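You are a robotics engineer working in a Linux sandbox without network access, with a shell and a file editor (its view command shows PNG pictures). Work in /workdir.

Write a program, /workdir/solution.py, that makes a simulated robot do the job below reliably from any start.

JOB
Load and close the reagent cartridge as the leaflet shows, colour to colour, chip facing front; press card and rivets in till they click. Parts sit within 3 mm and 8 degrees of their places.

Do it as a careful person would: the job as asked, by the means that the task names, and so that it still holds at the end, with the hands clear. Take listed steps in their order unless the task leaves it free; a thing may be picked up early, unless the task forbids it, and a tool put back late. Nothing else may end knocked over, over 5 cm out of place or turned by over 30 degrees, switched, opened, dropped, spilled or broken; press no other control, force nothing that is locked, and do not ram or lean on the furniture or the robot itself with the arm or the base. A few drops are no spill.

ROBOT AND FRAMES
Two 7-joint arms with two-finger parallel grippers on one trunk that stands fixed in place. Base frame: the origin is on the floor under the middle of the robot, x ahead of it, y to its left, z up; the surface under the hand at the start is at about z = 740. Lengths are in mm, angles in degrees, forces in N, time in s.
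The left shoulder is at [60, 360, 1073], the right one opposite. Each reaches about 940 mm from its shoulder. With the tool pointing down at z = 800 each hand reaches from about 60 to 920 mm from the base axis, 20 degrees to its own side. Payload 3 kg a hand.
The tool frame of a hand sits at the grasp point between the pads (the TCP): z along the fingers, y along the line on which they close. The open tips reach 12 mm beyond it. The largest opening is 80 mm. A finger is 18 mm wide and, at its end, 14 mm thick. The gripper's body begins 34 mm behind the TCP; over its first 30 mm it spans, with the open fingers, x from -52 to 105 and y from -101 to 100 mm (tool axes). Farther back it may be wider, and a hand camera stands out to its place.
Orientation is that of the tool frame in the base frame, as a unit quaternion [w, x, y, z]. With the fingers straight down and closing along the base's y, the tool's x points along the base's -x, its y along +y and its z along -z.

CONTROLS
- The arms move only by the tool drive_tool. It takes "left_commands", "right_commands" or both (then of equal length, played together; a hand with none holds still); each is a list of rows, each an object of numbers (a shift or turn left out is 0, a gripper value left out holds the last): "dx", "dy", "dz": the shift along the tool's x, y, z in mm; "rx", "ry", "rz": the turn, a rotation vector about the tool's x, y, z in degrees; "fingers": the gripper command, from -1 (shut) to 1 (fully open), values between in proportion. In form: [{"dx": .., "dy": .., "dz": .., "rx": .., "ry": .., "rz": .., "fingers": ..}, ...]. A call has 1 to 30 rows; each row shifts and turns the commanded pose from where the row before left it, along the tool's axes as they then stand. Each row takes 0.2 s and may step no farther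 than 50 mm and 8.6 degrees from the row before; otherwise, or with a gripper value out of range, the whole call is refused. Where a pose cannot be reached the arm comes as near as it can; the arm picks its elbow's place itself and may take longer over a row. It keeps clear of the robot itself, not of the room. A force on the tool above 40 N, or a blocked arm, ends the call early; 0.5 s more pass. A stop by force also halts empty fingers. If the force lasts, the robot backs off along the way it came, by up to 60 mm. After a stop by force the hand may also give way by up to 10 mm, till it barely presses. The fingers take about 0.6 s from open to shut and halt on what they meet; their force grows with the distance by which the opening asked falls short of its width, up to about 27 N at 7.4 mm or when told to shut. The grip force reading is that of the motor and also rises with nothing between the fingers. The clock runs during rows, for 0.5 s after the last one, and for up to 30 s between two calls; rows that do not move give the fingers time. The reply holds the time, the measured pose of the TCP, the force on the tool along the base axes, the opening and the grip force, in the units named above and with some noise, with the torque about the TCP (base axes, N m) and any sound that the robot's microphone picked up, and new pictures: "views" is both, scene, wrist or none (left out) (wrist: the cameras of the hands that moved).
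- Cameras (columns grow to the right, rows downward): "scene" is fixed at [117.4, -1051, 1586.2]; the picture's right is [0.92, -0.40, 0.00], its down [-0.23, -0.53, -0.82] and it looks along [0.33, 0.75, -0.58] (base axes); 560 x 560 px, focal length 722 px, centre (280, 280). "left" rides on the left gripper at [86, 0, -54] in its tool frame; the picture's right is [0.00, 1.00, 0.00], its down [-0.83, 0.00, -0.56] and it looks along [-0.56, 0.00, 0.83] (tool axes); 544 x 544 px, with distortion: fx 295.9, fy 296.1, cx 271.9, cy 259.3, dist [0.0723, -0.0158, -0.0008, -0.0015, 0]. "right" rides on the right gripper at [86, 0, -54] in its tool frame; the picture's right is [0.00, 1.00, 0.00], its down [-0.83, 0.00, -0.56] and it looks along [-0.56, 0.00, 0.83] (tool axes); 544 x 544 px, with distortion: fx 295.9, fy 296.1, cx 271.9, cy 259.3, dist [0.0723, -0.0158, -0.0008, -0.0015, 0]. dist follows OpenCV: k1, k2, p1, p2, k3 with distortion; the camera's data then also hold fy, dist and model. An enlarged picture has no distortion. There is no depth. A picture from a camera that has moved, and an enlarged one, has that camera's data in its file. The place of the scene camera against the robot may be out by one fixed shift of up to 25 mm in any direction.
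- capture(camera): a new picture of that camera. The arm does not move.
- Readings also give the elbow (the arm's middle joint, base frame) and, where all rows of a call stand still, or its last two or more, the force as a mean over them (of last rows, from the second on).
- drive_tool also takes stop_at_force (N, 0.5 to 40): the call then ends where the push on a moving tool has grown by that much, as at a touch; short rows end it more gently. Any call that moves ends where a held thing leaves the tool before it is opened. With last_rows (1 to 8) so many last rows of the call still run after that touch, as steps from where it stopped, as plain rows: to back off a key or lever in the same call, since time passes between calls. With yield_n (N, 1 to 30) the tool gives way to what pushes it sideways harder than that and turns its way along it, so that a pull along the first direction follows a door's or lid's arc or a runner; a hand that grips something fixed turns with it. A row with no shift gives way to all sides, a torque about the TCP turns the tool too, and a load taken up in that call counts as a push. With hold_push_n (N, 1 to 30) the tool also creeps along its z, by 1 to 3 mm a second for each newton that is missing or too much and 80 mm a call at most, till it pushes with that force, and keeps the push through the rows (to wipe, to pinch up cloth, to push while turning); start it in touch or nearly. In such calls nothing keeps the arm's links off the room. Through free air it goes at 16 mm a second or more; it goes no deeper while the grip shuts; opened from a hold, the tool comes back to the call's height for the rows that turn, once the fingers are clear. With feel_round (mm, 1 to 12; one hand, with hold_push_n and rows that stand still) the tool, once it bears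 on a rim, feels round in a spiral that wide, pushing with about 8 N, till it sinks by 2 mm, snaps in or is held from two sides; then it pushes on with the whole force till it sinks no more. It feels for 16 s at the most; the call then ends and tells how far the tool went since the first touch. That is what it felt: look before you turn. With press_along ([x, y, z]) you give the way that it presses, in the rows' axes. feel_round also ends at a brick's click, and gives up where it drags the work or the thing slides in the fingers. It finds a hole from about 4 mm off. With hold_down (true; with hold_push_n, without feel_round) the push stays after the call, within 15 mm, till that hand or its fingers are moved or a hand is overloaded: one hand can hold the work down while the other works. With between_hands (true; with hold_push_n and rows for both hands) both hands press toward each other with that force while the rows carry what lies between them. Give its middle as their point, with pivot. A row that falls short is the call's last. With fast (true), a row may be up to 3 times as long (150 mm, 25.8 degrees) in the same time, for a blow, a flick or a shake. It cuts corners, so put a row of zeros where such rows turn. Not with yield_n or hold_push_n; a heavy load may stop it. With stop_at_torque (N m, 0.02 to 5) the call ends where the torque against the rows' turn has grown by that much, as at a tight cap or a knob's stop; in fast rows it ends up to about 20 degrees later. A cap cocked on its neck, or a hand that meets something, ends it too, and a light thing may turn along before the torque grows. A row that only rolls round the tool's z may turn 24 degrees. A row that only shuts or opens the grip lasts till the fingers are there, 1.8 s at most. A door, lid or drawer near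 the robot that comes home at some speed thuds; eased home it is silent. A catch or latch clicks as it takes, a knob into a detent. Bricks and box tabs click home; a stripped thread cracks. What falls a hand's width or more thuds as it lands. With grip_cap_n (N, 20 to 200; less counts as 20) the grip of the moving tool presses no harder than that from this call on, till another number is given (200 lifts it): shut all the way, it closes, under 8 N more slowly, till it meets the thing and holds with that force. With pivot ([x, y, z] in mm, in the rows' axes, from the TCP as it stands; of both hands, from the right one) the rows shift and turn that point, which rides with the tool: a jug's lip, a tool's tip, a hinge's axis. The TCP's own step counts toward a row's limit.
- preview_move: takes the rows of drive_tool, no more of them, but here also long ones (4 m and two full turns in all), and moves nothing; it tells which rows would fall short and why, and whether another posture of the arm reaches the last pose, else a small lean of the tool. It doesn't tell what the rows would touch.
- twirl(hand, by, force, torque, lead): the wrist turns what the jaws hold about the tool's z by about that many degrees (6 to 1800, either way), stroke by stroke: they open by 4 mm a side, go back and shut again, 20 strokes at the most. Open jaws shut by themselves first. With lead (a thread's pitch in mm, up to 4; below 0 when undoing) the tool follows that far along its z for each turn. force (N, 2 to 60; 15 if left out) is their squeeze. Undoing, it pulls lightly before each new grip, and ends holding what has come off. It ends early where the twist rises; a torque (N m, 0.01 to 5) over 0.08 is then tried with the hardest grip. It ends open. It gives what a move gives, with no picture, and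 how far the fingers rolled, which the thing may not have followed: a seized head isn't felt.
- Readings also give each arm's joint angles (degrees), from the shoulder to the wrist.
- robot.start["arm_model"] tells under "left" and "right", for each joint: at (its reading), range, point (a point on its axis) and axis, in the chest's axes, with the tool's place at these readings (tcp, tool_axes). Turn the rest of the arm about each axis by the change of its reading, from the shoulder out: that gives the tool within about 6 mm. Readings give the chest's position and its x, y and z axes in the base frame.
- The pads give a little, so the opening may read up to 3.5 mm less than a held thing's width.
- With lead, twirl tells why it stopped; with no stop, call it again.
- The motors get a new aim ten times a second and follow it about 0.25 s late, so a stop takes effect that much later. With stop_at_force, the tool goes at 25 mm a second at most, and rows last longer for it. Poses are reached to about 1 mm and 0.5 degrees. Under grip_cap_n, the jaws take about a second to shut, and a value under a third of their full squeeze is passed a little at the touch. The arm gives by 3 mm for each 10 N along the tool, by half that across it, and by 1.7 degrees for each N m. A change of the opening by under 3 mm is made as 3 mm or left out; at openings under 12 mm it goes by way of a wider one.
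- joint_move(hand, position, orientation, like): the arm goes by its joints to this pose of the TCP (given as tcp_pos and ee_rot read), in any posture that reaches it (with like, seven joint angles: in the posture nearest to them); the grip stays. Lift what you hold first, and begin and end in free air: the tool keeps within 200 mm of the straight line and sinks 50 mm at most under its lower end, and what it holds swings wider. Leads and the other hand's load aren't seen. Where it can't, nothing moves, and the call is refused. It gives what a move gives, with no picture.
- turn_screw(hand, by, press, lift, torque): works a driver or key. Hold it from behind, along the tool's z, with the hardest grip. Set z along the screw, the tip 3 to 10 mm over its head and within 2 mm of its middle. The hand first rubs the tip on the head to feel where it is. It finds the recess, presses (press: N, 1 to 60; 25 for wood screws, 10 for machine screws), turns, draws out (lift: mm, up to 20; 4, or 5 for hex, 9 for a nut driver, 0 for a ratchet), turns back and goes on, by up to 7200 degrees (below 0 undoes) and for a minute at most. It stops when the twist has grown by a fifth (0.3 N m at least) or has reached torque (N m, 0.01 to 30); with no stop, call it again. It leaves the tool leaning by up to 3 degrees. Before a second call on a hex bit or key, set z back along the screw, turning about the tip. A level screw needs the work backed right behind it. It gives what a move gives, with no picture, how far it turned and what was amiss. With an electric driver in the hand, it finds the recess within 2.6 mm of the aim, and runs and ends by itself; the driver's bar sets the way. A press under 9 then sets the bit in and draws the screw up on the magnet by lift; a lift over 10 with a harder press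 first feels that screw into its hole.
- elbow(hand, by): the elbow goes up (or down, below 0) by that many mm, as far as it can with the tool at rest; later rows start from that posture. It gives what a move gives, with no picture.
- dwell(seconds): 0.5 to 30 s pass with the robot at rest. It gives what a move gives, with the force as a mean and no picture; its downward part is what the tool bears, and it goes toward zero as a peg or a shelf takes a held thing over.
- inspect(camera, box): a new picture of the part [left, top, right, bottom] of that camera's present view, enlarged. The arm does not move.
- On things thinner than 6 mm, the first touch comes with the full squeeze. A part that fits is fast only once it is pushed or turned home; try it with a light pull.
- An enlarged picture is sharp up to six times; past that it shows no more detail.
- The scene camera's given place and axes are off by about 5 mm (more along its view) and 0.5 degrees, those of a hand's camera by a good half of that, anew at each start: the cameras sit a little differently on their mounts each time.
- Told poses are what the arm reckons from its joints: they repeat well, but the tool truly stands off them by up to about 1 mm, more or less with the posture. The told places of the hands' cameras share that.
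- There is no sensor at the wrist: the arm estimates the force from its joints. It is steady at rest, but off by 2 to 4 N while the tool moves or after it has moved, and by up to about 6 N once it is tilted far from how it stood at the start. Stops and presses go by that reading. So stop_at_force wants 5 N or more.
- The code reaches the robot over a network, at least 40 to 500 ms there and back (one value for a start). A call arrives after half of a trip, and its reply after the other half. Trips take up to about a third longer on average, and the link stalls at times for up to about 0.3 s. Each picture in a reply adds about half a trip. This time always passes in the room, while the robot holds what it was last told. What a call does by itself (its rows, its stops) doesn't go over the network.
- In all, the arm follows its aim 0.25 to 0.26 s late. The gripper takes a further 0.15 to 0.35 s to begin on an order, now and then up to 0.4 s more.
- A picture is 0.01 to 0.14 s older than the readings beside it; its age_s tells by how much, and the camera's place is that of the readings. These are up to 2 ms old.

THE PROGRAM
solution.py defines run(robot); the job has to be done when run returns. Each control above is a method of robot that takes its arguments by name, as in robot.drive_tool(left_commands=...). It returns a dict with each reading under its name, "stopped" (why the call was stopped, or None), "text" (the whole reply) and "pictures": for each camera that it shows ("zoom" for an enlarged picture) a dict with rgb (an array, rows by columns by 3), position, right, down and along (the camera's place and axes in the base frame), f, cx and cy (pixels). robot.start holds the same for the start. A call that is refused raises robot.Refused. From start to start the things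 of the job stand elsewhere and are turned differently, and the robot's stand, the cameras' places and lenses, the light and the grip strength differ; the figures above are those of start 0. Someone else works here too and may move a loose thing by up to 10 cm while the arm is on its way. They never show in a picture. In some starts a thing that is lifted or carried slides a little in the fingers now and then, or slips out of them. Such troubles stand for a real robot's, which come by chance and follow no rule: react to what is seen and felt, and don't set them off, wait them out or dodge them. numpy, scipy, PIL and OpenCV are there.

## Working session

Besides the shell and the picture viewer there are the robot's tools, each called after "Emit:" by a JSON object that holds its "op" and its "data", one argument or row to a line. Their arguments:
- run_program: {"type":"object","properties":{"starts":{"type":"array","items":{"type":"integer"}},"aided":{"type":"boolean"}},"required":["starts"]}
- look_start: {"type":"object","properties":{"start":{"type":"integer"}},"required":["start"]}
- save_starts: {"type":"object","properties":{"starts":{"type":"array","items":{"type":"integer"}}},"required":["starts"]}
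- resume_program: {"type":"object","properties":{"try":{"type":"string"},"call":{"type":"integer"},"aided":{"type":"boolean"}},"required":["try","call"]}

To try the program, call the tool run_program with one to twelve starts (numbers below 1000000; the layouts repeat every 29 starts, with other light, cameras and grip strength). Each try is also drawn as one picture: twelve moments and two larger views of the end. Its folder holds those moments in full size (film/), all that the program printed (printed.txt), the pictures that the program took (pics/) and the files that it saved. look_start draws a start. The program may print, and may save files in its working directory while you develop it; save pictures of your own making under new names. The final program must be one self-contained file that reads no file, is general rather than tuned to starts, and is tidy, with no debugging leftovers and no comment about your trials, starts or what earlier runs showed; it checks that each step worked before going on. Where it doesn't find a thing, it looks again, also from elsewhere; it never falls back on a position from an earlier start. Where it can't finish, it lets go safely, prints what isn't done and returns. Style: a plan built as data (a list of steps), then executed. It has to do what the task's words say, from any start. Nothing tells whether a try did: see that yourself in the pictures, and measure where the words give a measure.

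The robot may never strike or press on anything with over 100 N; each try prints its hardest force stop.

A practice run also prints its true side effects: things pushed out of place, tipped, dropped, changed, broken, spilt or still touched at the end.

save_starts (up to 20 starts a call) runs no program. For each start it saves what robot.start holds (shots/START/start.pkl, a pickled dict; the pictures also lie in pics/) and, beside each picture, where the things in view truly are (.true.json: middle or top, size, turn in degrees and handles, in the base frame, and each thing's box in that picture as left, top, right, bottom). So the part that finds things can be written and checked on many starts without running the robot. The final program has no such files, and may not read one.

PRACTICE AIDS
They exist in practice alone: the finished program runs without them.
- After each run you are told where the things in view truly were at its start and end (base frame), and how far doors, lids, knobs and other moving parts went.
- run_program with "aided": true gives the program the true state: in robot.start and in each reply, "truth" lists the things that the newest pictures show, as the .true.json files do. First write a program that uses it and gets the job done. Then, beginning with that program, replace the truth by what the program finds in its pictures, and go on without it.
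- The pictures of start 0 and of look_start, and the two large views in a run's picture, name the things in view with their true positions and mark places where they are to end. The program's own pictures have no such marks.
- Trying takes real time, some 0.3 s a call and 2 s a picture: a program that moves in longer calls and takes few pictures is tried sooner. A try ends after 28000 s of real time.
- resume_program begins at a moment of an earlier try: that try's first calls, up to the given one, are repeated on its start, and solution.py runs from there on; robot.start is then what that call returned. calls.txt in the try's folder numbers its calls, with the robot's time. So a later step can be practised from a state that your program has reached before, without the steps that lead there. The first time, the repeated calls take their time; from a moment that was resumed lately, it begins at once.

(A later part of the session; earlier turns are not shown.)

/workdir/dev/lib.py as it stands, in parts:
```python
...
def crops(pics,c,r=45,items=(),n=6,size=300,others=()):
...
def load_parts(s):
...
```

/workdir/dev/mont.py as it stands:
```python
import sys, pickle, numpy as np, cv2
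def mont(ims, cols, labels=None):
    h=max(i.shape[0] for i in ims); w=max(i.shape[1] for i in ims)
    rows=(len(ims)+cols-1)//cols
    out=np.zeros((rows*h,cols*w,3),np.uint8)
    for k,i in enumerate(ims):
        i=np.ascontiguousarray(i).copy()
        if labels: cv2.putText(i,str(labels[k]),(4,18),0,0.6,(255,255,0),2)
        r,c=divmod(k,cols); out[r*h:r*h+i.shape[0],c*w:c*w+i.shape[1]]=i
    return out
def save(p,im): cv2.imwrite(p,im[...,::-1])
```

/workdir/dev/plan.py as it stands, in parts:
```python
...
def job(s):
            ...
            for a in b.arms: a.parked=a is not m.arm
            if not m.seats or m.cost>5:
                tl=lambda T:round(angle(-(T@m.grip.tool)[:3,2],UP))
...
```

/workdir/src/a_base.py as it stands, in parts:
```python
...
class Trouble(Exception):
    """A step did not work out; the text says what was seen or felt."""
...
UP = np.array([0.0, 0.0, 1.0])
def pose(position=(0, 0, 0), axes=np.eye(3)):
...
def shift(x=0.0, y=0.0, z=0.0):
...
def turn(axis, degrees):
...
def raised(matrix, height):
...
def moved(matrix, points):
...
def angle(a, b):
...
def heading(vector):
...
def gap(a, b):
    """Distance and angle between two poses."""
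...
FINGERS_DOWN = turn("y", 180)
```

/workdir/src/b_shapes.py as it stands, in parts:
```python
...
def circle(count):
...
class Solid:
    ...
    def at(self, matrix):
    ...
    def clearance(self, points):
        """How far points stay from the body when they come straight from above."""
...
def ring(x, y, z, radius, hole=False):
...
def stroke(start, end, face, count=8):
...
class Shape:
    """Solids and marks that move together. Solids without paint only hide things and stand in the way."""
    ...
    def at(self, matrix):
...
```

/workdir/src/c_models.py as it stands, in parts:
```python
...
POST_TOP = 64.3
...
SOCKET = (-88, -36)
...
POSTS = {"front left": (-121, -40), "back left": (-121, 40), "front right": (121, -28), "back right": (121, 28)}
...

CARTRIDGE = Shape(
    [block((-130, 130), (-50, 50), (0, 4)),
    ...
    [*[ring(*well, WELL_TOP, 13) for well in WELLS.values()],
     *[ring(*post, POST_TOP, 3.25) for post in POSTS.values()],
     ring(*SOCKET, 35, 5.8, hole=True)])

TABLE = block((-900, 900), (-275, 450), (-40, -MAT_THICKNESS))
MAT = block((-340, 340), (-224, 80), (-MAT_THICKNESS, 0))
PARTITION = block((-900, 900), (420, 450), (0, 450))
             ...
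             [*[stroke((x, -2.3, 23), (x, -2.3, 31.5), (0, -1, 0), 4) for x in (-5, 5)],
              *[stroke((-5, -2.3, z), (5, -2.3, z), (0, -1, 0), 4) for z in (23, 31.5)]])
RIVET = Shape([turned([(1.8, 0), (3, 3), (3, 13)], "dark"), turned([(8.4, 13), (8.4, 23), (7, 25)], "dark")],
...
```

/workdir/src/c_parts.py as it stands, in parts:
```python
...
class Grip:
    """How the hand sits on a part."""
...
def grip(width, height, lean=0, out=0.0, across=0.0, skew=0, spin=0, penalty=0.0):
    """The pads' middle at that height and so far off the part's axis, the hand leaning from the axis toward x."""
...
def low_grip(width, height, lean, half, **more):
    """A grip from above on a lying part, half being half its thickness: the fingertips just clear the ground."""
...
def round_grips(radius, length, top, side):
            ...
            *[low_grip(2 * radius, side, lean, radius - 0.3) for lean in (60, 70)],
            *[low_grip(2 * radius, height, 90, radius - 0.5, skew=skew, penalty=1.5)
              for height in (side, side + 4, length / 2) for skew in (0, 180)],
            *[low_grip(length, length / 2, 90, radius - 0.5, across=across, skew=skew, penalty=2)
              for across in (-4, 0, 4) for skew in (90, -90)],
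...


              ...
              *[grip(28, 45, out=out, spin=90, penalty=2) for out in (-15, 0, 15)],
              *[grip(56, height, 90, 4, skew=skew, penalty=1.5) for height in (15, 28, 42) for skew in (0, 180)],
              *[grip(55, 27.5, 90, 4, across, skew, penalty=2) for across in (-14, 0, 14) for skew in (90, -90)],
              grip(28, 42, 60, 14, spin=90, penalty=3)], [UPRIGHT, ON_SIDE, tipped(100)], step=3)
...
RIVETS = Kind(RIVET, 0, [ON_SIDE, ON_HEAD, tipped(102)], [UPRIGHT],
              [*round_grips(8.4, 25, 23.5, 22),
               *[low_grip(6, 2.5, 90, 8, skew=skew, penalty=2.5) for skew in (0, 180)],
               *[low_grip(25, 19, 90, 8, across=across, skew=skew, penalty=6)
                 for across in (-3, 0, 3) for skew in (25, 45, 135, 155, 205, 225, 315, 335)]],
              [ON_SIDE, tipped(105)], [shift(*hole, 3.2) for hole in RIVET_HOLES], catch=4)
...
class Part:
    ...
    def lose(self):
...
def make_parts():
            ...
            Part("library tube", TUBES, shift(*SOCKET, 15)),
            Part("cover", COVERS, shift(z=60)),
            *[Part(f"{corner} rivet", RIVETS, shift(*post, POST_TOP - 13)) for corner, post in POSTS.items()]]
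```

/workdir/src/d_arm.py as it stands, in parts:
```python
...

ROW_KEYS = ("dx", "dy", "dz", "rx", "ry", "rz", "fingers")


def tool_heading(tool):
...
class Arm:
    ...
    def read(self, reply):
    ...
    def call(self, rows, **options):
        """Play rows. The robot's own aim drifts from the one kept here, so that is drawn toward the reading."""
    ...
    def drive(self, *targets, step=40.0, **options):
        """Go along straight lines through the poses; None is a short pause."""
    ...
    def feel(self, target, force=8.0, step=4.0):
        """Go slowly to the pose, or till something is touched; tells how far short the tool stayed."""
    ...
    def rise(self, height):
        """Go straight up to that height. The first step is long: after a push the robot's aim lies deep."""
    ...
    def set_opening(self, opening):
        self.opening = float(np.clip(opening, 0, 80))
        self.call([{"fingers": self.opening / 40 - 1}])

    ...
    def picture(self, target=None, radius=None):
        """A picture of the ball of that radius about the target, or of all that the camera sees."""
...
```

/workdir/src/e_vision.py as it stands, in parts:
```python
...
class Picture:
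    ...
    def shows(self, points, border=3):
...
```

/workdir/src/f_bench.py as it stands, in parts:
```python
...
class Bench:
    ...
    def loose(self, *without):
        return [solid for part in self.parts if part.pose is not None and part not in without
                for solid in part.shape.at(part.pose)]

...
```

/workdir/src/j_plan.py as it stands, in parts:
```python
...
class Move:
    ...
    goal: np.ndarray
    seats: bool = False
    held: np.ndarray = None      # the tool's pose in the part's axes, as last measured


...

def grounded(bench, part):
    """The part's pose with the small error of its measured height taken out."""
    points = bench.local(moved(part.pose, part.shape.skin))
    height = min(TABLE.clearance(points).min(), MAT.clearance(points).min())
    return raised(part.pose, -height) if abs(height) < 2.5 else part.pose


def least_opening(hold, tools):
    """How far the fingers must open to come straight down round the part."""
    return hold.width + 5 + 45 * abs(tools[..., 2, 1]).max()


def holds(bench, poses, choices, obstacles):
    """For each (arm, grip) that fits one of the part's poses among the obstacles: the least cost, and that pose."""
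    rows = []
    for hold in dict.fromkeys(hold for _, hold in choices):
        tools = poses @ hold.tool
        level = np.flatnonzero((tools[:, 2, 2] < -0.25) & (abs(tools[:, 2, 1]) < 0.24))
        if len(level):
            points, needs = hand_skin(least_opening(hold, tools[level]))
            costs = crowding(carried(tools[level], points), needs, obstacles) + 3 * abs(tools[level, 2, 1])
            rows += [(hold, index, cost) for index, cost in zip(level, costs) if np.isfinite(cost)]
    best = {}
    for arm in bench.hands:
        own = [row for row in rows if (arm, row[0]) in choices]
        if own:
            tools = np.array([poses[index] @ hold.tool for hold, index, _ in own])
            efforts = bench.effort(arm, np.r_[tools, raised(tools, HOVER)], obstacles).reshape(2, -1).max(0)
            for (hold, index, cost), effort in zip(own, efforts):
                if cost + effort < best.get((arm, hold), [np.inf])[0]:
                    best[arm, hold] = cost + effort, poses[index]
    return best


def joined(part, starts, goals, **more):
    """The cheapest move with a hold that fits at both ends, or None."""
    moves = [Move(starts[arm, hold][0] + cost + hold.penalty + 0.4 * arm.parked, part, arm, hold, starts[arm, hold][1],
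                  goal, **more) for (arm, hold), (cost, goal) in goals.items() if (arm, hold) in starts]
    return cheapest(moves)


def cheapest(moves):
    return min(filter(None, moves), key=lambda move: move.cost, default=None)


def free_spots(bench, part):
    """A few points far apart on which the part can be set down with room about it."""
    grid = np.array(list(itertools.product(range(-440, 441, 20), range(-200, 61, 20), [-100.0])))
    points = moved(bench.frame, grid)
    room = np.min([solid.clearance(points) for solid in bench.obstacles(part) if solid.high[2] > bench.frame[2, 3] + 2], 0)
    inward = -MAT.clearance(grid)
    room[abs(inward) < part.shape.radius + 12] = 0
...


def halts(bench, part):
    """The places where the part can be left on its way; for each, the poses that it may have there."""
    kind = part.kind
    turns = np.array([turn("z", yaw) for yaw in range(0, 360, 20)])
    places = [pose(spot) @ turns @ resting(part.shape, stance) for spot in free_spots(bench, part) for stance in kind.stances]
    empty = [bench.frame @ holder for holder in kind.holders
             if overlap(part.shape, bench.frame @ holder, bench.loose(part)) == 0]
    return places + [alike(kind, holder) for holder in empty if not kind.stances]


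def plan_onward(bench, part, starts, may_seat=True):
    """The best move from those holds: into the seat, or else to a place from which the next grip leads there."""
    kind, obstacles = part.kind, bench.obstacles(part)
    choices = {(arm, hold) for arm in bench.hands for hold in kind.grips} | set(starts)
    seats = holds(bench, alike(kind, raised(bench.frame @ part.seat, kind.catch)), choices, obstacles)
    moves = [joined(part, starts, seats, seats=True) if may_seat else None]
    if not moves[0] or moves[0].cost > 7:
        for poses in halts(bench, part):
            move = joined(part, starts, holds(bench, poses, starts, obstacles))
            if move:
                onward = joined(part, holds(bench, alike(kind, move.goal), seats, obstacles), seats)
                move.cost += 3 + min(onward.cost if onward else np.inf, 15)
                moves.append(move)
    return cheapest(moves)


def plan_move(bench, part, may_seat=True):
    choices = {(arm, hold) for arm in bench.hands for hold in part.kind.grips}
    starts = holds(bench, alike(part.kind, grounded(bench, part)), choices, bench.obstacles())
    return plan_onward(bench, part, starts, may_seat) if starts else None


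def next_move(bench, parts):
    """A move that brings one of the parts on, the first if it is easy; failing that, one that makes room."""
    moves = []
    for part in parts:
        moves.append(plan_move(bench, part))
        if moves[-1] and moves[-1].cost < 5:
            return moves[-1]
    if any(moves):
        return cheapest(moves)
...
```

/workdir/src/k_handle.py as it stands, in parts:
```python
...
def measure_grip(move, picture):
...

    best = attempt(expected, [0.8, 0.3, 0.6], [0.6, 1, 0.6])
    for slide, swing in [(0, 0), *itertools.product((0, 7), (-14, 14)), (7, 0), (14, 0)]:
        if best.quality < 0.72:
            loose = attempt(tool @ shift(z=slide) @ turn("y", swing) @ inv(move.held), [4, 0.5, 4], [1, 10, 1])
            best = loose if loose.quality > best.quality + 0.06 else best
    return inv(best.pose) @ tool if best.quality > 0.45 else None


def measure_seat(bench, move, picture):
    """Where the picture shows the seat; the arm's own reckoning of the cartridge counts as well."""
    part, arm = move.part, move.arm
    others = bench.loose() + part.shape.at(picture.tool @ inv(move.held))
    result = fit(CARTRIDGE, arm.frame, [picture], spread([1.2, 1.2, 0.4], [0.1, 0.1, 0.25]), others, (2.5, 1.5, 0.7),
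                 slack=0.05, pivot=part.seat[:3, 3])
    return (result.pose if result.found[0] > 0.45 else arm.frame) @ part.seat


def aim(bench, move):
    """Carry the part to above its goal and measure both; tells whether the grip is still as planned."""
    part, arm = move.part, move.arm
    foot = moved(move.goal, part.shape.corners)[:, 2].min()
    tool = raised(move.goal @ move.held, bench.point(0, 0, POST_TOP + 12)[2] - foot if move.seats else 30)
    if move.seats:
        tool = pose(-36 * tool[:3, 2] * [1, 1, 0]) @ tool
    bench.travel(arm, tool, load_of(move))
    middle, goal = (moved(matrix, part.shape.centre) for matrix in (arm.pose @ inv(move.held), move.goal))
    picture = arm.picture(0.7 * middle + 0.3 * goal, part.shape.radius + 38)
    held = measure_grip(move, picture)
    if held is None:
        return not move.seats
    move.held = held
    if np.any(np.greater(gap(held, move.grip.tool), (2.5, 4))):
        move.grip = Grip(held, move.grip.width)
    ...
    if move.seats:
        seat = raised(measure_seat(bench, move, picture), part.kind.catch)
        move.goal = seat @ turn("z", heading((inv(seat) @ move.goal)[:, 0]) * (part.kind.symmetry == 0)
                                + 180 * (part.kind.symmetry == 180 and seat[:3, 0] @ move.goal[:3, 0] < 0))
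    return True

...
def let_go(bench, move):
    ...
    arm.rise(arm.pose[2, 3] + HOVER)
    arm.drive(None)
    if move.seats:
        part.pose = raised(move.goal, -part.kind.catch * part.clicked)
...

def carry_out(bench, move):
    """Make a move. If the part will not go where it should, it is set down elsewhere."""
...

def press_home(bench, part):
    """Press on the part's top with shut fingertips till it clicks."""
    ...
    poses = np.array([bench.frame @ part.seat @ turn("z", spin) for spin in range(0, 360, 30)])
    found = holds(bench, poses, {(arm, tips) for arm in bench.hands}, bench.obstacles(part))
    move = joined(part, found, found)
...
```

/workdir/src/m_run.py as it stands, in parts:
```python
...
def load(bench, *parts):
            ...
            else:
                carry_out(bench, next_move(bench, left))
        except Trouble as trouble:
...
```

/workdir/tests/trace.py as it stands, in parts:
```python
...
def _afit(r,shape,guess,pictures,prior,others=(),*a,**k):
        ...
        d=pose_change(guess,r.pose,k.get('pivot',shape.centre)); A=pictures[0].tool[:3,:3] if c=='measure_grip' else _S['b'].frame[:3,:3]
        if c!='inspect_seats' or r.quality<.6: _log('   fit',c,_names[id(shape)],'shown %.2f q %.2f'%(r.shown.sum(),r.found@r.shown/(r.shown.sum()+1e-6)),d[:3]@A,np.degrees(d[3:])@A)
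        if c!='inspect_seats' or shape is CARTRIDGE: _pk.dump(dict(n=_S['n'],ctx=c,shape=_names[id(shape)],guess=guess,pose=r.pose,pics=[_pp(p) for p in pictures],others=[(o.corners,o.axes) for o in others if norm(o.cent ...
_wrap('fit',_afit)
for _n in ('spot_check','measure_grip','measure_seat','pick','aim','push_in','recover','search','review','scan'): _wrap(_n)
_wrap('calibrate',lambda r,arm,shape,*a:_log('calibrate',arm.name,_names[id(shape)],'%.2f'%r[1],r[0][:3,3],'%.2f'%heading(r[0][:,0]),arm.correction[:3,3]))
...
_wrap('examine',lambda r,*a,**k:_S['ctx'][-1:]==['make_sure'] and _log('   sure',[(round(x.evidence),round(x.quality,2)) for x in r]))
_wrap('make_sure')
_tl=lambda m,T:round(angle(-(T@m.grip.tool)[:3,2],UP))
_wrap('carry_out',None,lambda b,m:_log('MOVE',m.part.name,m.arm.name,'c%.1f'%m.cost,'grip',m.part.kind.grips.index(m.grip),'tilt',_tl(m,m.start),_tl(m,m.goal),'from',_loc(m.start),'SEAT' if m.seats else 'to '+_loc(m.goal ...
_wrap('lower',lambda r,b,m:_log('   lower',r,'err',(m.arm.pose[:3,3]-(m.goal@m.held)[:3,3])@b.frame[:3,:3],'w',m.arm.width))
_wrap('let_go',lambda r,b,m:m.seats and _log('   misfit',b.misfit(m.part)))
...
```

View /workdir/tmp/a.png

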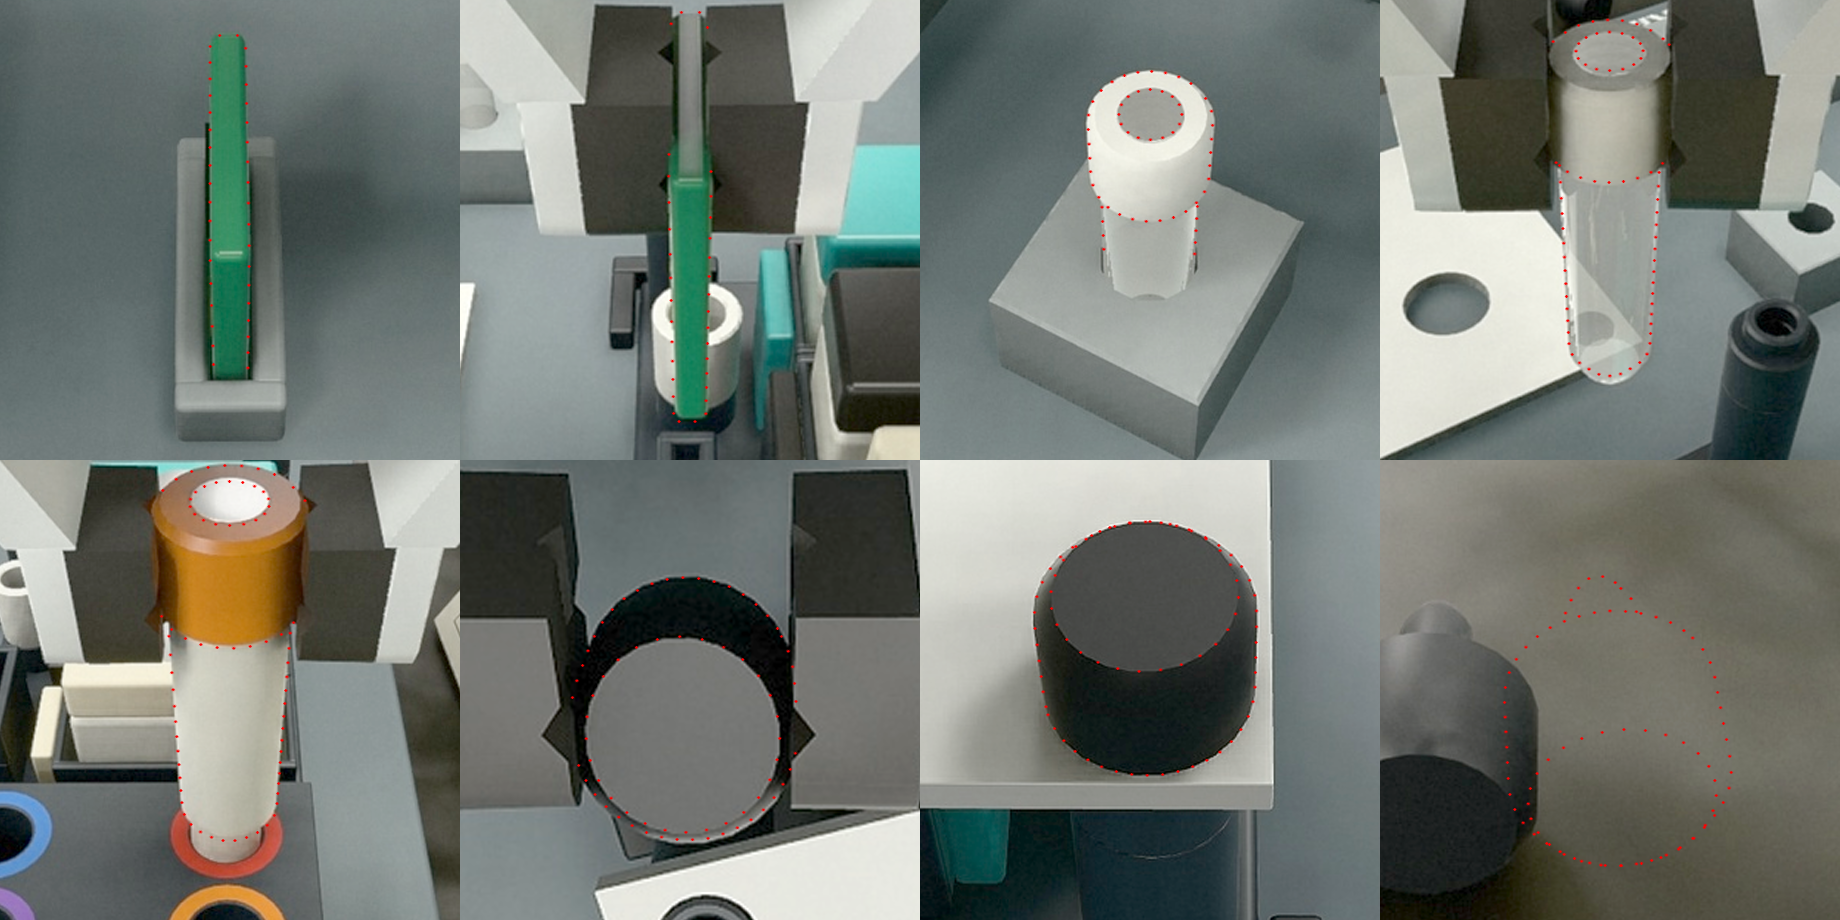

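```bash
cd /workdir && cat > dev/sub.py <<'E'
def sub(f,a,b):
    f='/workdir/src/'+f if '/' not in f else f
    s=open(f).read(); assert s.count(a)==1,(f,a,s.count(a)); open(f,'w').write(s.replace(a,b))
def swap(f,start,end,new):
    "replace from the text start up to (not including) the text end; end None = to the end of the file"
    f='/workdir/src/'+f; s=open(f).read(); assert s.count(start)==1,(f,start,s.count(start)); i=s.index(start); j=len(s) if end is None else s.index(end,i+1)
    open(f,'w').write(s[:i]+new+s[j:])
E
python3 - <<'E'
exec(open('/workdir/dev/sub.py').read())
sub('d_arm.py','''self.call([{"fingers": self.opening / 40 - 1}])''','''self.call([{"fingers": self.opening / 40 - 1}], grip_cap_n=GRIP_FORCE)''')
sub('d_arm.py','''"rz", "fingers")
''','''"rz", "fingers")
GRIP_FORCE = 20.0        # N; the parts are of thin plastic
''')
sub('c_parts.py','shift(z=60))','shift(z=61))')
sub('c_parts.py','shift(*post, POST_TOP - 13)','shift(*post, 52.5)')
sub('c_models.py','''for z in (23, 31.5)]])''','''for z in (23, 31.5)],
              *[stroke((14.7 * side, -1.5, 35.8), (14.7 * side, 1.5, 35.8), (0.3 * side, 0, 0), 4) for side in (-1, 1)]])''')
sub('c_models.py','''TABLE = block''','''BORES = Shape([], [ring(*post, POST_TOP, 3.25) for post in POSTS.values()])

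TABLE = block''')
sub('c_models.py','''     *[ring(*post, POST_TOP, 3.25) for post in POSTS.values()],
     ring(*SOCKET, 35, 5.8, hole=True)])

BORES = Shape([], [ring(*post, POST_TOP, 3.25) for post in POSTS.values()])
''','''     *BORES.marks, ring(*SOCKET, 35, 5.8, hole=True)])
''')
sub('c_models.py','CARTRIDGE = Shape(','''BORES = Shape([], [ring(*post, POST_TOP, 3.25) for post in POSTS.values()])
CARTRIDGE = Shape(''')
sub('f_bench.py','''for solid in part.shape.at(part.pose)]''','''for solid in part.shape.at(self.frame @ part.seat if self.is_seated(part) else part.pose)]''')
swap('j_plan.py','def holds(','def free_spots','''def holds(bench, poses, choices, obstacles):
    """For each choice of (arm, grip) that fits any of the part's poses among the obstacles: the cost with each."""
    tightness = {}
    for hold in dict.fromkeys(hold for _, hold in choices):
        tools = poses @ hold.tool
        level = (tools[:, 2, 2] < -0.25) & (abs(tools[:, 2, 1]) < 0.24)
        tightness[hold] = np.where(level, 3 * abs(tools[:, 2, 1]), np.inf)
        if level.any():
            points, needs = hand_skin(least_opening(hold, tools[level]))
            tightness[hold][level] += crowding(carried(tools[level], points), needs, obstacles)
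    found = {}
    for arm in bench.hands:
        own = [hold for other, hold in choices if other is arm]
        costs = np.reshape([tightness[hold] for hold in own], (len(own), len(poses)))
        fits = np.isfinite(costs)
        if fits.any():
            tools = np.array([poses @ hold.tool for hold in own])[fits]
            costs[fits] += bench.effort(arm, np.r_[tools, raised(tools, HOVER)], obstacles).reshape(2, -1).max(0)
            found.update({(arm, hold): row for hold, row in zip(own, costs) if np.isfinite(row).any()})
    return found


def best_of(found, poses):
    """For each choice, its least cost and the pose that goes with it."""
    return {choice: (costs.min(), poses[costs.argmin()]) for choice, costs in found.items()}


def joined(part, starts, goals, **more):
    """The cheapest move with a choice that fits at both ends, or None."""
    return cheapest(Move(starts[arm, hold][0] + cost + hold.penalty + 0.4 * arm.parked, part, arm, hold,
                         starts[arm, hold][1], goal, **more)
                    for (arm, hold), (cost, goal) in goals.items() if (arm, hold) in starts)


def cheapest(moves):
    return min(filter(None, moves), key=lambda move: move.cost, default=None)


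''')
swap('j_plan.py','def halts(','def next_move','''def halts(bench, part):
    """The places where the part can be left on its way: the poses that it may have there, and what that costs."""
    kind = part.kind
    turns = np.array([turn("z", yaw) for yaw in range(0, 360, 20)])
    places = [(pose(spot) @ turns @ resting(part.shape, stance), 3 + norm(spot - bench.frame[:3, 3]) / 300)
              for spot in free_spots(bench, part) for stance in kind.stances]
    empty = [bench.frame @ holder for holder in kind.holders
             if overlap(part.shape, bench.frame @ holder, bench.loose(part)) == 0]
    return places + [(alike(kind, holder), 4) for holder in empty if not kind.stances]


def choices_for(bench, part):
    return list(itertools.product(bench.hands, part.kind.grips))


def plan_onward(bench, part, starts, may_seat=True):
    """The best move from those starts: into the seat, or else to a place from which the next grip leads there."""
    obstacles = bench.obstacles(part)
    poses = alike(part.kind, raised(bench.frame @ part.seat, part.kind.catch))
    seats = best_of(holds(bench, poses, dict.fromkeys([*choices_for(bench, part), *starts]), obstacles), poses)
    moves = [joined(part, starts, seats, seats=True) if may_seat else None]
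    if not moves[0] or moves[0].cost > 7:
        for poses, cost in halts(bench, part):
            drops = holds(bench, poses, starts, obstacles)
            if drops:
                onward = np.full(len(poses), 15.0)
                for (arm, hold), costs in holds(bench, poses, seats, obstacles).items():
                    if hold in part.kind.grips and poses[0, 2, 2] > -0.1:
                        onward = np.minimum(onward, costs + hold.penalty + seats[arm, hold][0])
                moves.append(joined(part, starts, best_of({key: row + cost + onward for key, row in drops.items()}, poses)))
    return cheapest(moves)


def plan_move(bench, part, may_seat=True):
    poses = alike(part.kind, grounded(bench, part))
    starts = best_of(holds(bench, poses, choices_for(bench, part), bench.obstacles()), poses)
    return plan_onward(bench, part, starts, may_seat) if starts else None


''')
swap('k_handle.py','    best = attempt(expected','def aim','''    best = attempt(expected, [0.8, 0.3, 0.6], [0.6, 1, 0.6])
    shifted = norm(moved(best.pose, pads) - moved(expected, pads)) > 1.6
    if shifted or best.quality < 0.66:
        starts = [tool @ shift(z=slide) @ turn("y", swing) @ inv(move.held)
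                  for slide, swing in itertools.product((0, 6, 12), (0, -14, 14))]
        loose = max((attempt(start, [4, 0.5, 4], [1, 8, 1]) for start in starts), key=lambda result: result.quality)
        best = loose if loose.quality > best.quality + 0.1 * (not shifted) else best
    return inv(best.pose) @ tool if best.quality > 0.45 else None


def measure_seat(bench, move, picture):
    """Where the picture shows the seat; the arm's own reckoning of the cartridge counts as well."""
    part, arm = move.part, move.arm
    others = part.shape.at(picture.tool @ inv(move.held))
    shape, others = (BORES, others) if part.kind is RIVETS else (CARTRIDGE, others + bench.loose())
    result = fit(shape, arm.frame, [picture], spread([1.2, 1.2, 0.4], [0.1, 0.1, 0.25]), others, (2.5, 1.5, 0.7),
                 slack=0.05, pivot=part.seat[:3, 3])
    return (result.pose if result.found[0] > 0.55 else arm.frame) @ part.seat


''')
sub('k_handle.py','''        seat = raised(measure_seat(bench, move, picture), part.kind.catch)
        move.goal = seat @ turn("z", heading((inv(seat) @ move.goal)[:, 0]) * (part.kind.symmetry == 0)
                                + 180 * (part.kind.symmetry == 180 and seat[:3, 0] @ move.goal[:3, 0] < 0))
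''','''        poses = alike(part.kind, raised(measure_seat(bench, move, picture), part.kind.catch))
        move.goal = poses[(poses[:, :3, 0] @ move.goal[:3, 0]).argmax()]
''')
swap('k_handle.py','''    arm.drive(None)
    if move.seats:''','def carry_out','''    if move.seats:
        arm.drive(None)
        part.pose = raised(move.goal, -part.kind.catch * part.clicked)
        spot_check(bench, part, arm, spread([1, 1, 4], [2] * 3))
    else:
        part.lose()
        search(bench, [part])


''')
sub('k_handle.py','found = holds(bench, poses, {(arm, tips) for arm in bench.hands}, bench.obstacles(part))','found = best_of(holds(bench, poses, [(arm, tips) for arm in bench.hands], bench.obstacles(part)), poses)')
sub('/workdir/tests/trace.py',"_wrap('make_sure')","_wrap('make_sure'); _wrap('plan_onward',lambda r,b,p,st,**k:len(st)==1 and r and _S['ctx'][-1:]==['carry_out'] and _log('   replan','c%.1f'%r.cost,'SEAT' if r.seats else _loc(r.goal)))")
sub('/workdir/tests/trace.py',"""        if c!='inspect_seats' or r.quality<.6: _log""","""        if c=='measure_grip': _S.setdefault('q',[]).append('%.2f'%r.quality); _S['best']=r
        if c=='measure_grip' and len(_S['q'])>1: return
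        if c=='measure_grip': pass
        elif c!='inspect_seats' or r.quality<.6: _log""")
sub('/workdir/tests/trace.py',"for _n in ('spot_check','measure_grip',","""def _amg(r,m,pic):
    d=np.zeros(6) if r is None else pose_change(inv(m.grip.tool),inv(r),moved(m.grip.tool,(0,0,3))); _log('   grip',m.part.name.split()[-1],'NONE' if r is None else '',d[:3],np.degrees(d[3:]),'q',*_S.pop('q'))
_wrap('measure_grip',_amg)
for _n in ('spot_check',""")
E
export OMP_NUM_THREADS=1 OPENBLAS_NUM_THREADS=1; time python3 dev/plan.py | sed 's/ rivet/R/g; s/ vial/V/g; s/ tank/T/g'
```

```text
0 (29s) back leftR r c8.4 w16 l90 p1.5 t0>0 [  69. -151.]; back rightR l c8.0 w16 l90 p1.5 t0>0 [ -69. -189.]; front rightR r c9.0 w25 l90 p2.0 t1>0 [ -71. -185.]
1 (10s) creamT l c5.2 w56 l60 p0.0 t31>60 [-280.   20.]; back leftR l c7.9 w16 l90 p1.5 t0>0 [  67. -150.]; !!no grip fits on the back rightR
2 (32s) pinkV r c5.0 w18 l70 p0.0 t18>70 [ 200. -180.]; greenV r c5.5 w18 l70 p0.0 t19>70 [ 280. -180.]; front rightR l c8.5 w16 l90 p1.5 t0>0 [ -68. -190.]; front leftR r c8.9 w25 l90 p2.0 t0>0 [  71. -154.]; back rightR l c8.9 w25 l90 p2.0 t0>0 [ -68. -190.]
4 (23s) purpleV r c5.1 w18 l70 p0.0 t18>70 [260.  20.]; redV r c5.6 w18 l70 p0.0 t19>70 [ 280. -180.]; front rightR r c9.1 w25 l90 p2.0 t0>0 [ -70. -187.]; back leftR r c10.0 w6 l90 p2.5 t0>0 [  67. -150.]; back rightR l c9.8 w6 l90 p2.5 t0>0 [ -70. -187.]
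5 (16s) !!no grip fits on the blackT; back rightR l c7.1 w16 l70 p0.0 t20>20 [  64. -148.]; back leftR r c9.8 w25 l90 p2.0 t0>0 [  67. -150.]
8 (7s) back rightR l c8.4 w16 l70 p0.0 t33>20 [-301.   33.]; front rightR r c8.9 w25 l90 p2.0 t1>0 [  48. -158.]
11 (28s) back leftR r c7.2 w16 l70 p0.0 t20>20 [  55. -148.]; front leftR l c12.6 w25 l90 p6.0 t0>0 [  55. -148.]; !!no grip fits on the back rightR
14 (57s) tealT l c20.8 w56 l90 p1.5 t1>0 [-261.   -7.]; tealT l c5.4 w56 l70 p0.0 t20>70 [-440.  -40.]; creamT l c20.9 w56 l90 p1.5 t1>0 [-281.   -7.]; creamT l c5.0 w56 l70 p0.0 t20>70 [-280.   20.]; pinkV r c4.7 w18 l60 p0.0 t29>60 [240.  20.]; front rightR l c8.0 w16 l90 p1.5 t0>0 [  91. -189.]; front leftR l c8.3 w16 l90 p1.5 t0>0 [  91. -189.]; back leftR l c9.7 w6 l90 p2.5 t0>0 [ 108. -171.]; back rightR r c21.5 w16 l150 p0.0 t30>45 [  48. -162.]
16 (24s) redV r c5.8 w18 l60 p0.0 t29>60 [-280.   20.]; pinkV r c5.7 w18 l70 p0.0 t18>70 [ 280. -180.]; front leftR r c9.0 w25 l90 p2.0 t0>0 [ -30. -187.]; back rightR l c21.7 w16 l150 p0.0 t31>45 [ -49. -185.]
18 (12s) back rightR l c7.0 w16 l70 p0.0 t20>20 [ -52. -189.]
20 (15s) back leftR l c10.2 w16 l90 p1.5 t0>0 [  65. -148.]; front leftR l c10.1 w6 l90 p2.5 t1>0 [  65. -148.]; !!no grip fits on the front rightR
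23 (53s) front leftR l c8.3 w16 l90 p1.5 t0>0 [ -52. -189.]; back rightR l c8.1 w16 l90 p1.5 t0>0 [ -52. -189.]; back leftR r c8.9 w16 l90 p1.5 t0>0 [ -52. -189.]
28 (12s) brownV r c9.2 w18 l90 p1.5 t1>1 [ 173. -184.]; back leftR r c8.9 w16 l90 p1.5 t0>0 [  49. -154.]
real	2m59.186s
user	5m17.760s
sys	0m6.262s
```

```bash
cd /workdir && cat > /tmp/w.py <<'E'
exec(open('/workdir/dev/lib.py').read())
ims=[]
for s,name in ((1,'back right rivet'),(5,'black tank'),(11,'back right rivet'),(20,'front right rivet')):
    b,P=load_parts(s); p=[p for p in b.parts if p.name==name][0]
    print(s,b.local(p.middle).round(1),'tilt',round(angle(p.pose[:3,2],UP)),'head',round(heading((inv(b.frame)@p.pose)[:3,2])),'leaflet',b.local(b.leaflet[:3,3]).round(),round(heading((inv(b.frame)@b.leaflet)[:3,0])))
    pics=sorted(P['survey'],key=lambda q:norm(q.eye-p.middle)+1e3*~q.shows(p.middle,10))
    c=crops(pics,p.middle,p.shape.radius*3.2,[(p.shape,p.pose)],2,400); ims.append(np.vstack(c))
cv2.imwrite('/workdir/tmp/a.png',np.hstack(ims)[...,::-1])
E
python3 /tmp/w.py
```

```text
1 [-277.7 -140.7    8.5] tilt 90 head 148 leaflet [ 25. 177.  -7.] 15
5 [-171.1  119.7    5.1] tilt 90 head 108 leaflet [ 80. 181.  -7.] 11
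11 [-192.8 -243.5   -2.4] tilt 90 head -85 leaflet [ 12. 181.  -8.] -6
20 [-81.8 117.6   0.1] tilt 90 head -80 leaflet [-93. 157.  -7.] -4
```

View /workdir/tmp/a.png

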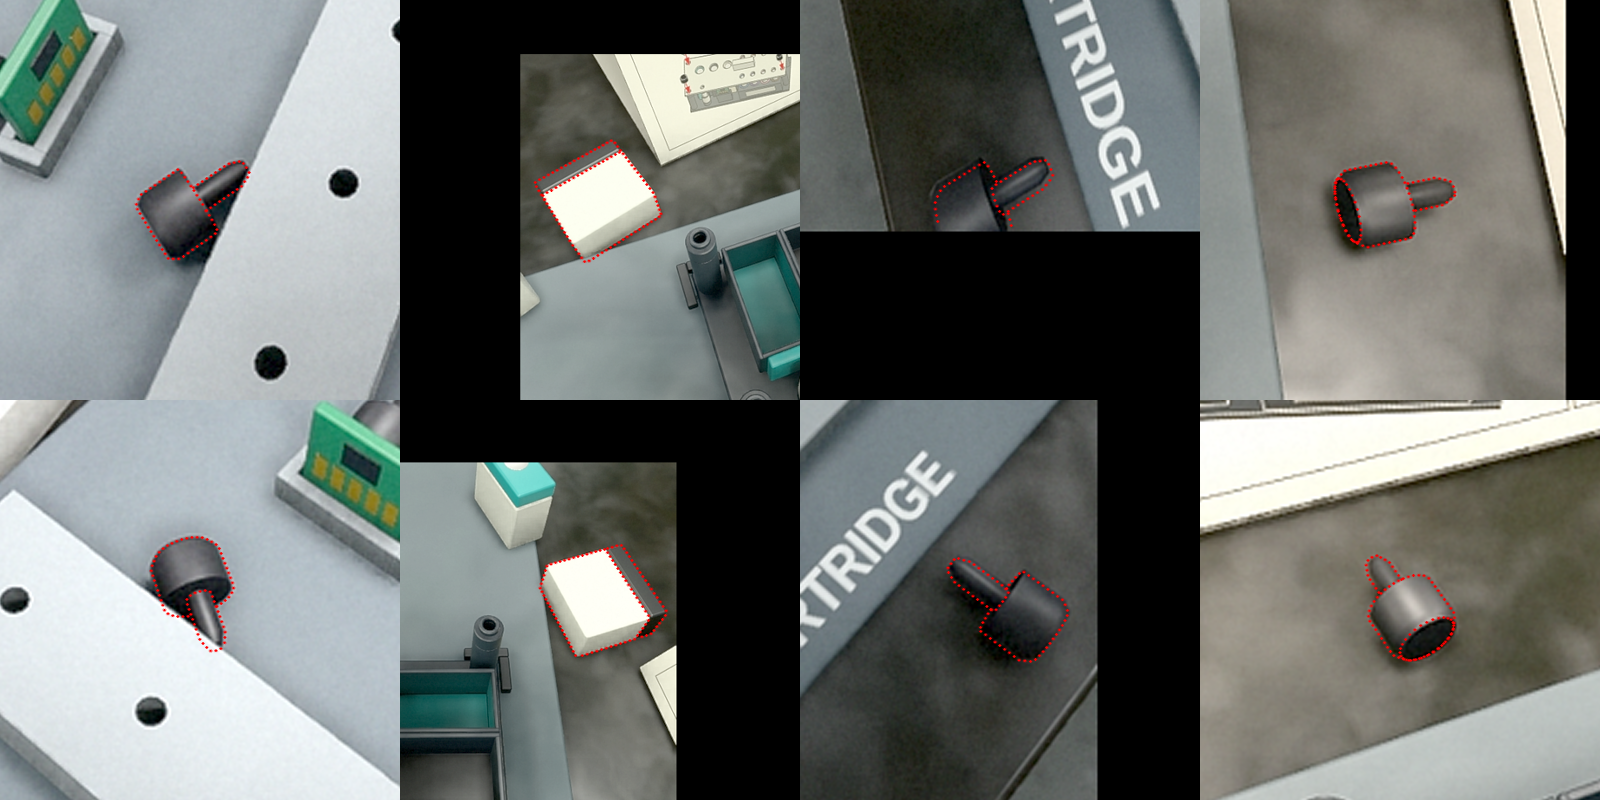

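```bash
cd /workdir && python3 - <<'E'
exec(open('/workdir/dev/sub.py').read())
sub('c_parts.py','''            *[low_grip(2 * radius, height, 90, radius - 0.5, skew=skew, penalty=1.5)
              for height in (side, side + 4, length / 2) for skew in (0, 180)],
''','''            *[low_grip(2 * radius, height, lean, radius - 0.5, skew=skew, penalty=1.5) for skew in (0, 180)
              for height, lean in ((side - 2, 90), (side + 4, 90), (0.6 * length, 90), (side, 70), (side - 5, 110))],
''')
sub('c_parts.py','''               *[low_grip(6, 2.5, 90, 8, skew=skew, penalty=2.5) for skew in (0, 180)],
               *[low_grip(25, 19, 90, 8, across=across, skew=skew, penalty=6)
                 for across in (-3, 0, 3) for skew in (25, 45, 135, 155, 205, 225, 315, 335)]],''','''               *[low_grip(6, 2.5, 90, 8, skew=skew, penalty=2.5) for skew in (0, 180)]],''')
sub('c_parts.py','''              *[grip(56, height, 90, 4, skew=skew, penalty=1.5) for height in (15, 28, 42) for skew in (0, 180)],
''','''              *[grip(56, height, lean, 8, skew=skew, penalty=1.5) for skew in (0, 180)
                for height, lean in ((12, 90), (28, 90), (43, 90), (35, 70), (20, 110), (12, 120))],
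''')
sub('c_parts.py','grip(55, 27.5, 90, 4, across','grip(55, 27.5, 90, 8, across')
swap('j_plan.py','def grounded','def least_opening','''def grounded(bench, part):
    """The part's pose with the small error of its measured height taken out."""
    local = inv(bench.frame) @ part.pose
    points = moved(local, part.shape.skin)
    height = min(TABLE.clearance(points).min(), MAT.clearance(points).min())
    for holder in [*part.kind.holders, part.seat]:
        if gap(holder, local)[0] < 4:
            height = local[2, 3] - holder[2, 3]
    return raised(part.pose, -height) if -6 < height < 2.5 else part.pose


''')
sub('j_plan.py','''    seats: bool = False
''','''    seats: bool = False
    drags: bool = False
''')
swap('j_plan.py','def choices_for',None,'''def plan_onward(bench, part, starts, may_seat=True):
    """The best move from those starts: into the seat, or else to a place from which the next grip leads there."""
    obstacles = bench.obstacles(part)
    poses = alike(part.kind, raised(bench.frame @ part.seat, part.kind.catch))
    moves = [joined(part, starts, best_of(holds(bench, poses, starts, obstacles), poses), seats=True) if may_seat else None]
    if not moves[0] or moves[0].cost > 7:
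        plain = [(arm, hold) for arm in bench.hands for hold in part.kind.grips if not hold.penalty]
        seats = best_of(holds(bench, poses, plain, obstacles), poses)
        for poses, cost in halts(bench, part):
            drops = holds(bench, poses, starts, obstacles)
            onward = np.full(len(poses), 15.0)
            if drops and poses[0, 2, 2] > -0.1:
                for choice, costs in holds(bench, poses, seats, obstacles).items():
                    onward = np.minimum(onward, costs + seats[choice][0])
            moves.append(joined(part, starts, best_of({key: row + cost + onward for key, row in drops.items()}, poses)))
    return cheapest(moves)


def starts_for(bench, part, *without):
    """The ways to take the part where it is, were those other parts gone."""
    poses = alike(part.kind, grounded(bench, part))
    choices = list(itertools.product(bench.hands, part.kind.grips))
    return best_of(holds(bench, poses, choices, bench.obstacles(*without)), poses)


def plan_move(bench, part, may_seat=True):
    starts = starts_for(bench, part)
    return plan_onward(bench, part, starts, may_seat) if starts else None


def plan_room(bench, part):
    """A move that takes away a neighbour for which the fingers cannot get at the part."""
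    near = [other for other in bench.parts if other is not part and other.pose is not None and not bench.is_seated(other)]
    near = sorted(near, key=lambda other: norm(other.middle - part.middle))[:5]
    for count in range(len(near) + 1):
        if starts_for(bench, part, *near[:count]):
            return next(filter(None, (plan_move(bench, other, may_seat=False) for other in near[:count][::-1])), None)
    return None


def plan_drag(bench, part):
    """A move that draws a lying part out of a tight place, with the shut fingertips on its top."""
    start, obstacles = alike(part.kind, grounded(bench, part))[0], bench.obstacles(part)
    if start[2, 2] > 0.5:
        return None
    points = moved(start, part.shape.skin)
    top = points[points[:, 2] > points[:, 2].max() - 1].mean(0)
    tips = [Grip(inv(start) @ pose(top + 12 * UP) @ turn("z", yaw) @ FINGERS_DOWN, 0) for yaw in range(0, 360, 20)]
    ways = np.concatenate([length * circle(16) for length in (16, 32, 50)])
    free = np.isfinite(sum(crowding(points + share * ways[:, None], -1.5, obstacles) for share in (0.3, 0.6, 1)))
    ways = ways[free & (bench.local(top + 1.5 * ways)[:, 1] > -245)]
    if not len(ways):
        return None
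    poses = np.array([pose(way) @ start for way in ways])
    onward = np.full(len(poses), 15.0)
    for (_, hold), costs in holds(bench, poses, list(itertools.product(bench.hands, part.kind.grips)), obstacles).items():
        onward = np.minimum(onward, costs + hold.penalty)
    starts = best_of(holds(bench, start[None], list(itertools.product(bench.hands, tips)), obstacles), start[None])
    costs = onward + norm(ways, axis=1) / 30
    goals = {choice: row + costs for choice, row in holds(bench, poses, starts, obstacles).items()}
    return joined(part, starts, best_of(goals, poses), drags=True)


def next_move(bench, parts):
    """A move that brings one of the parts on, the first if it is easy; failing that, one that makes room."""
    moves = []
    for part in parts:
        moves.append(plan_move(bench, part))
        if moves[-1] and moves[-1].cost < 5:
            return moves[-1]
    makeshifts = (plan(bench, part) for plan in (plan_room, plan_drag) for part in parts)
    move = cheapest(moves) or next(filter(None, makeshifts), None)
    if move is None:
        raise Trouble(f"no grip fits on the {parts[0].name}")
    return move
''')
sub('k_handle.py','''def press_home(''','''def drag(bench, move):
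    """Lay the shut fingertips lightly on the part and draw it along."""
    part, arm = move.part, move.arm
    bench.move, part.pose = move, move.start
    arm.set_opening(0)
    bench.travel(arm, raised(part.pose @ move.grip.tool, 50))
    if spot_check(bench, part, arm, spread([4, 4, 0.6], [1, 1, 5])) > 3.5:
        raise Trouble(f"the {part.name} has shifted")
    arm.feel(raised(part.pose @ move.grip.tool, -2), force=6, step=2.5)
    way = move.goal[:3, 3] - move.start[:3, 3]
    arm.drive(None, None, pose(way) @ arm.aim, step=2.5, hold_push_n=7.0)
    arm.rise(arm.pose[2, 3] + 50)
    part.pose = move.goal
    part.lose()
    search(bench, [part])


def press_home(''')
sub('m_run.py','''                carry_out(bench, next_move(bench, left))''','''                move = next_move(bench, left)
                (drag if move.drags else carry_out)(bench, move)''')
sub('/workdir/tests/trace.py',"_wrap('lower',","_wrap('drag',None,lambda b,m:_log('DRAG',m.part.name,m.arm.name,'c%.1f'%m.cost,_loc(m.start),_loc(m.goal)))\n_wrap('lower',")
sub('/workdir/dev/plan.py',"if not m.seats or m.cost>5:","if m.drags or m.cost>9.5 or m.seats and (m.cost>5 or m.part.kind is not RIVETS and m.grip is not m.part.kind.grips[0] and m.part.kind.symmetry!=360):")
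E
export OMP_NUM_THREADS=1 OPENBLAS_NUM_THREADS=1; time python3 dev/plan.py | sed 's/ rivet/R/g; s/ vial/V/g; s/ tank/T/g'
```

```text
0 (19s) back leftR r c9.8 w6 l90 p2.5 t0>0 [  69. -151.]
1 (20s) back rightR l c2.6 w0 l90 p0.0 t0>0 [-292. -127.]
2 (22s) 
4 (15s) creamT r c2.7 w56 l20 p1.5 t21>20 ; back leftR r c10.0 w6 l90 p2.5 t0>0 [  67. -150.]; back rightR l c9.8 w6 l90 p2.5 t0>0 [ -70. -187.]
5 (14s) blackT l c21.4 w56 l110 p1.5 t20>10 [-281.   47.]; back leftR r c9.8 w25 l90 p2.0 t0>0 [  67. -150.]
8 (7s) 
11 (21s) front leftR l c3.2 w0 l90 p0.0 t0>0 [-254. -127.]
14 (32s) creamT l c20.7 w56 l90 p1.5 t1>0 [-241.  -27.]; back leftR l c9.7 w6 l90 p2.5 t0>0 [ 108. -171.]; back rightR r c21.5 w16 l150 p0.0 t30>45 [  48. -162.]
16 (21s) blackT l c3.9 w56 l20 p1.5 t20>20 ; creamT l c4.9 w56 l20 p1.5 t20>20 ; back rightR l c21.7 w16 l150 p0.0 t31>45 [ -49. -185.]
18 (7s) 
20 (7s) front leftR r c3.2 w0 l91 p0.0 t0>0 [-260. -238.]; front rightR l c17.4 w0 l90 p0.0 t0>0 [-73. 118.]; front rightR l c17.0 w0 l90 p0.0 t0>0 [-59. 111.]; front rightR l c17.0 w0 l90 p0.0 t0>0 [-44. 105.]; front rightR l c16.2 w0 l90 p0.0 t0>0 [-59. 111.]; front rightR l c17.0 w0 l90 p0.0 t0>0 [-44. 105.]; front rightR l c16.2 w0 l90 p0.0 t0>0 [-59. 111.]; front rightR l c17.0 w0 l90 p0.0 t0>0 [-44. 105.]; front rightR l c16.2 w0 l90 p0.0 t0>0 [-59. 111.]; !!loop
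23 (25s) back leftR r c9.7 w6 l90 p2.5 t0>0 [ -52. -189.]
28 (7s) brownV r c2.0 w18 l60 p0.0 t29>60 
real	2m0.136s
user	3m43.253s
sys	0m1.881s
```

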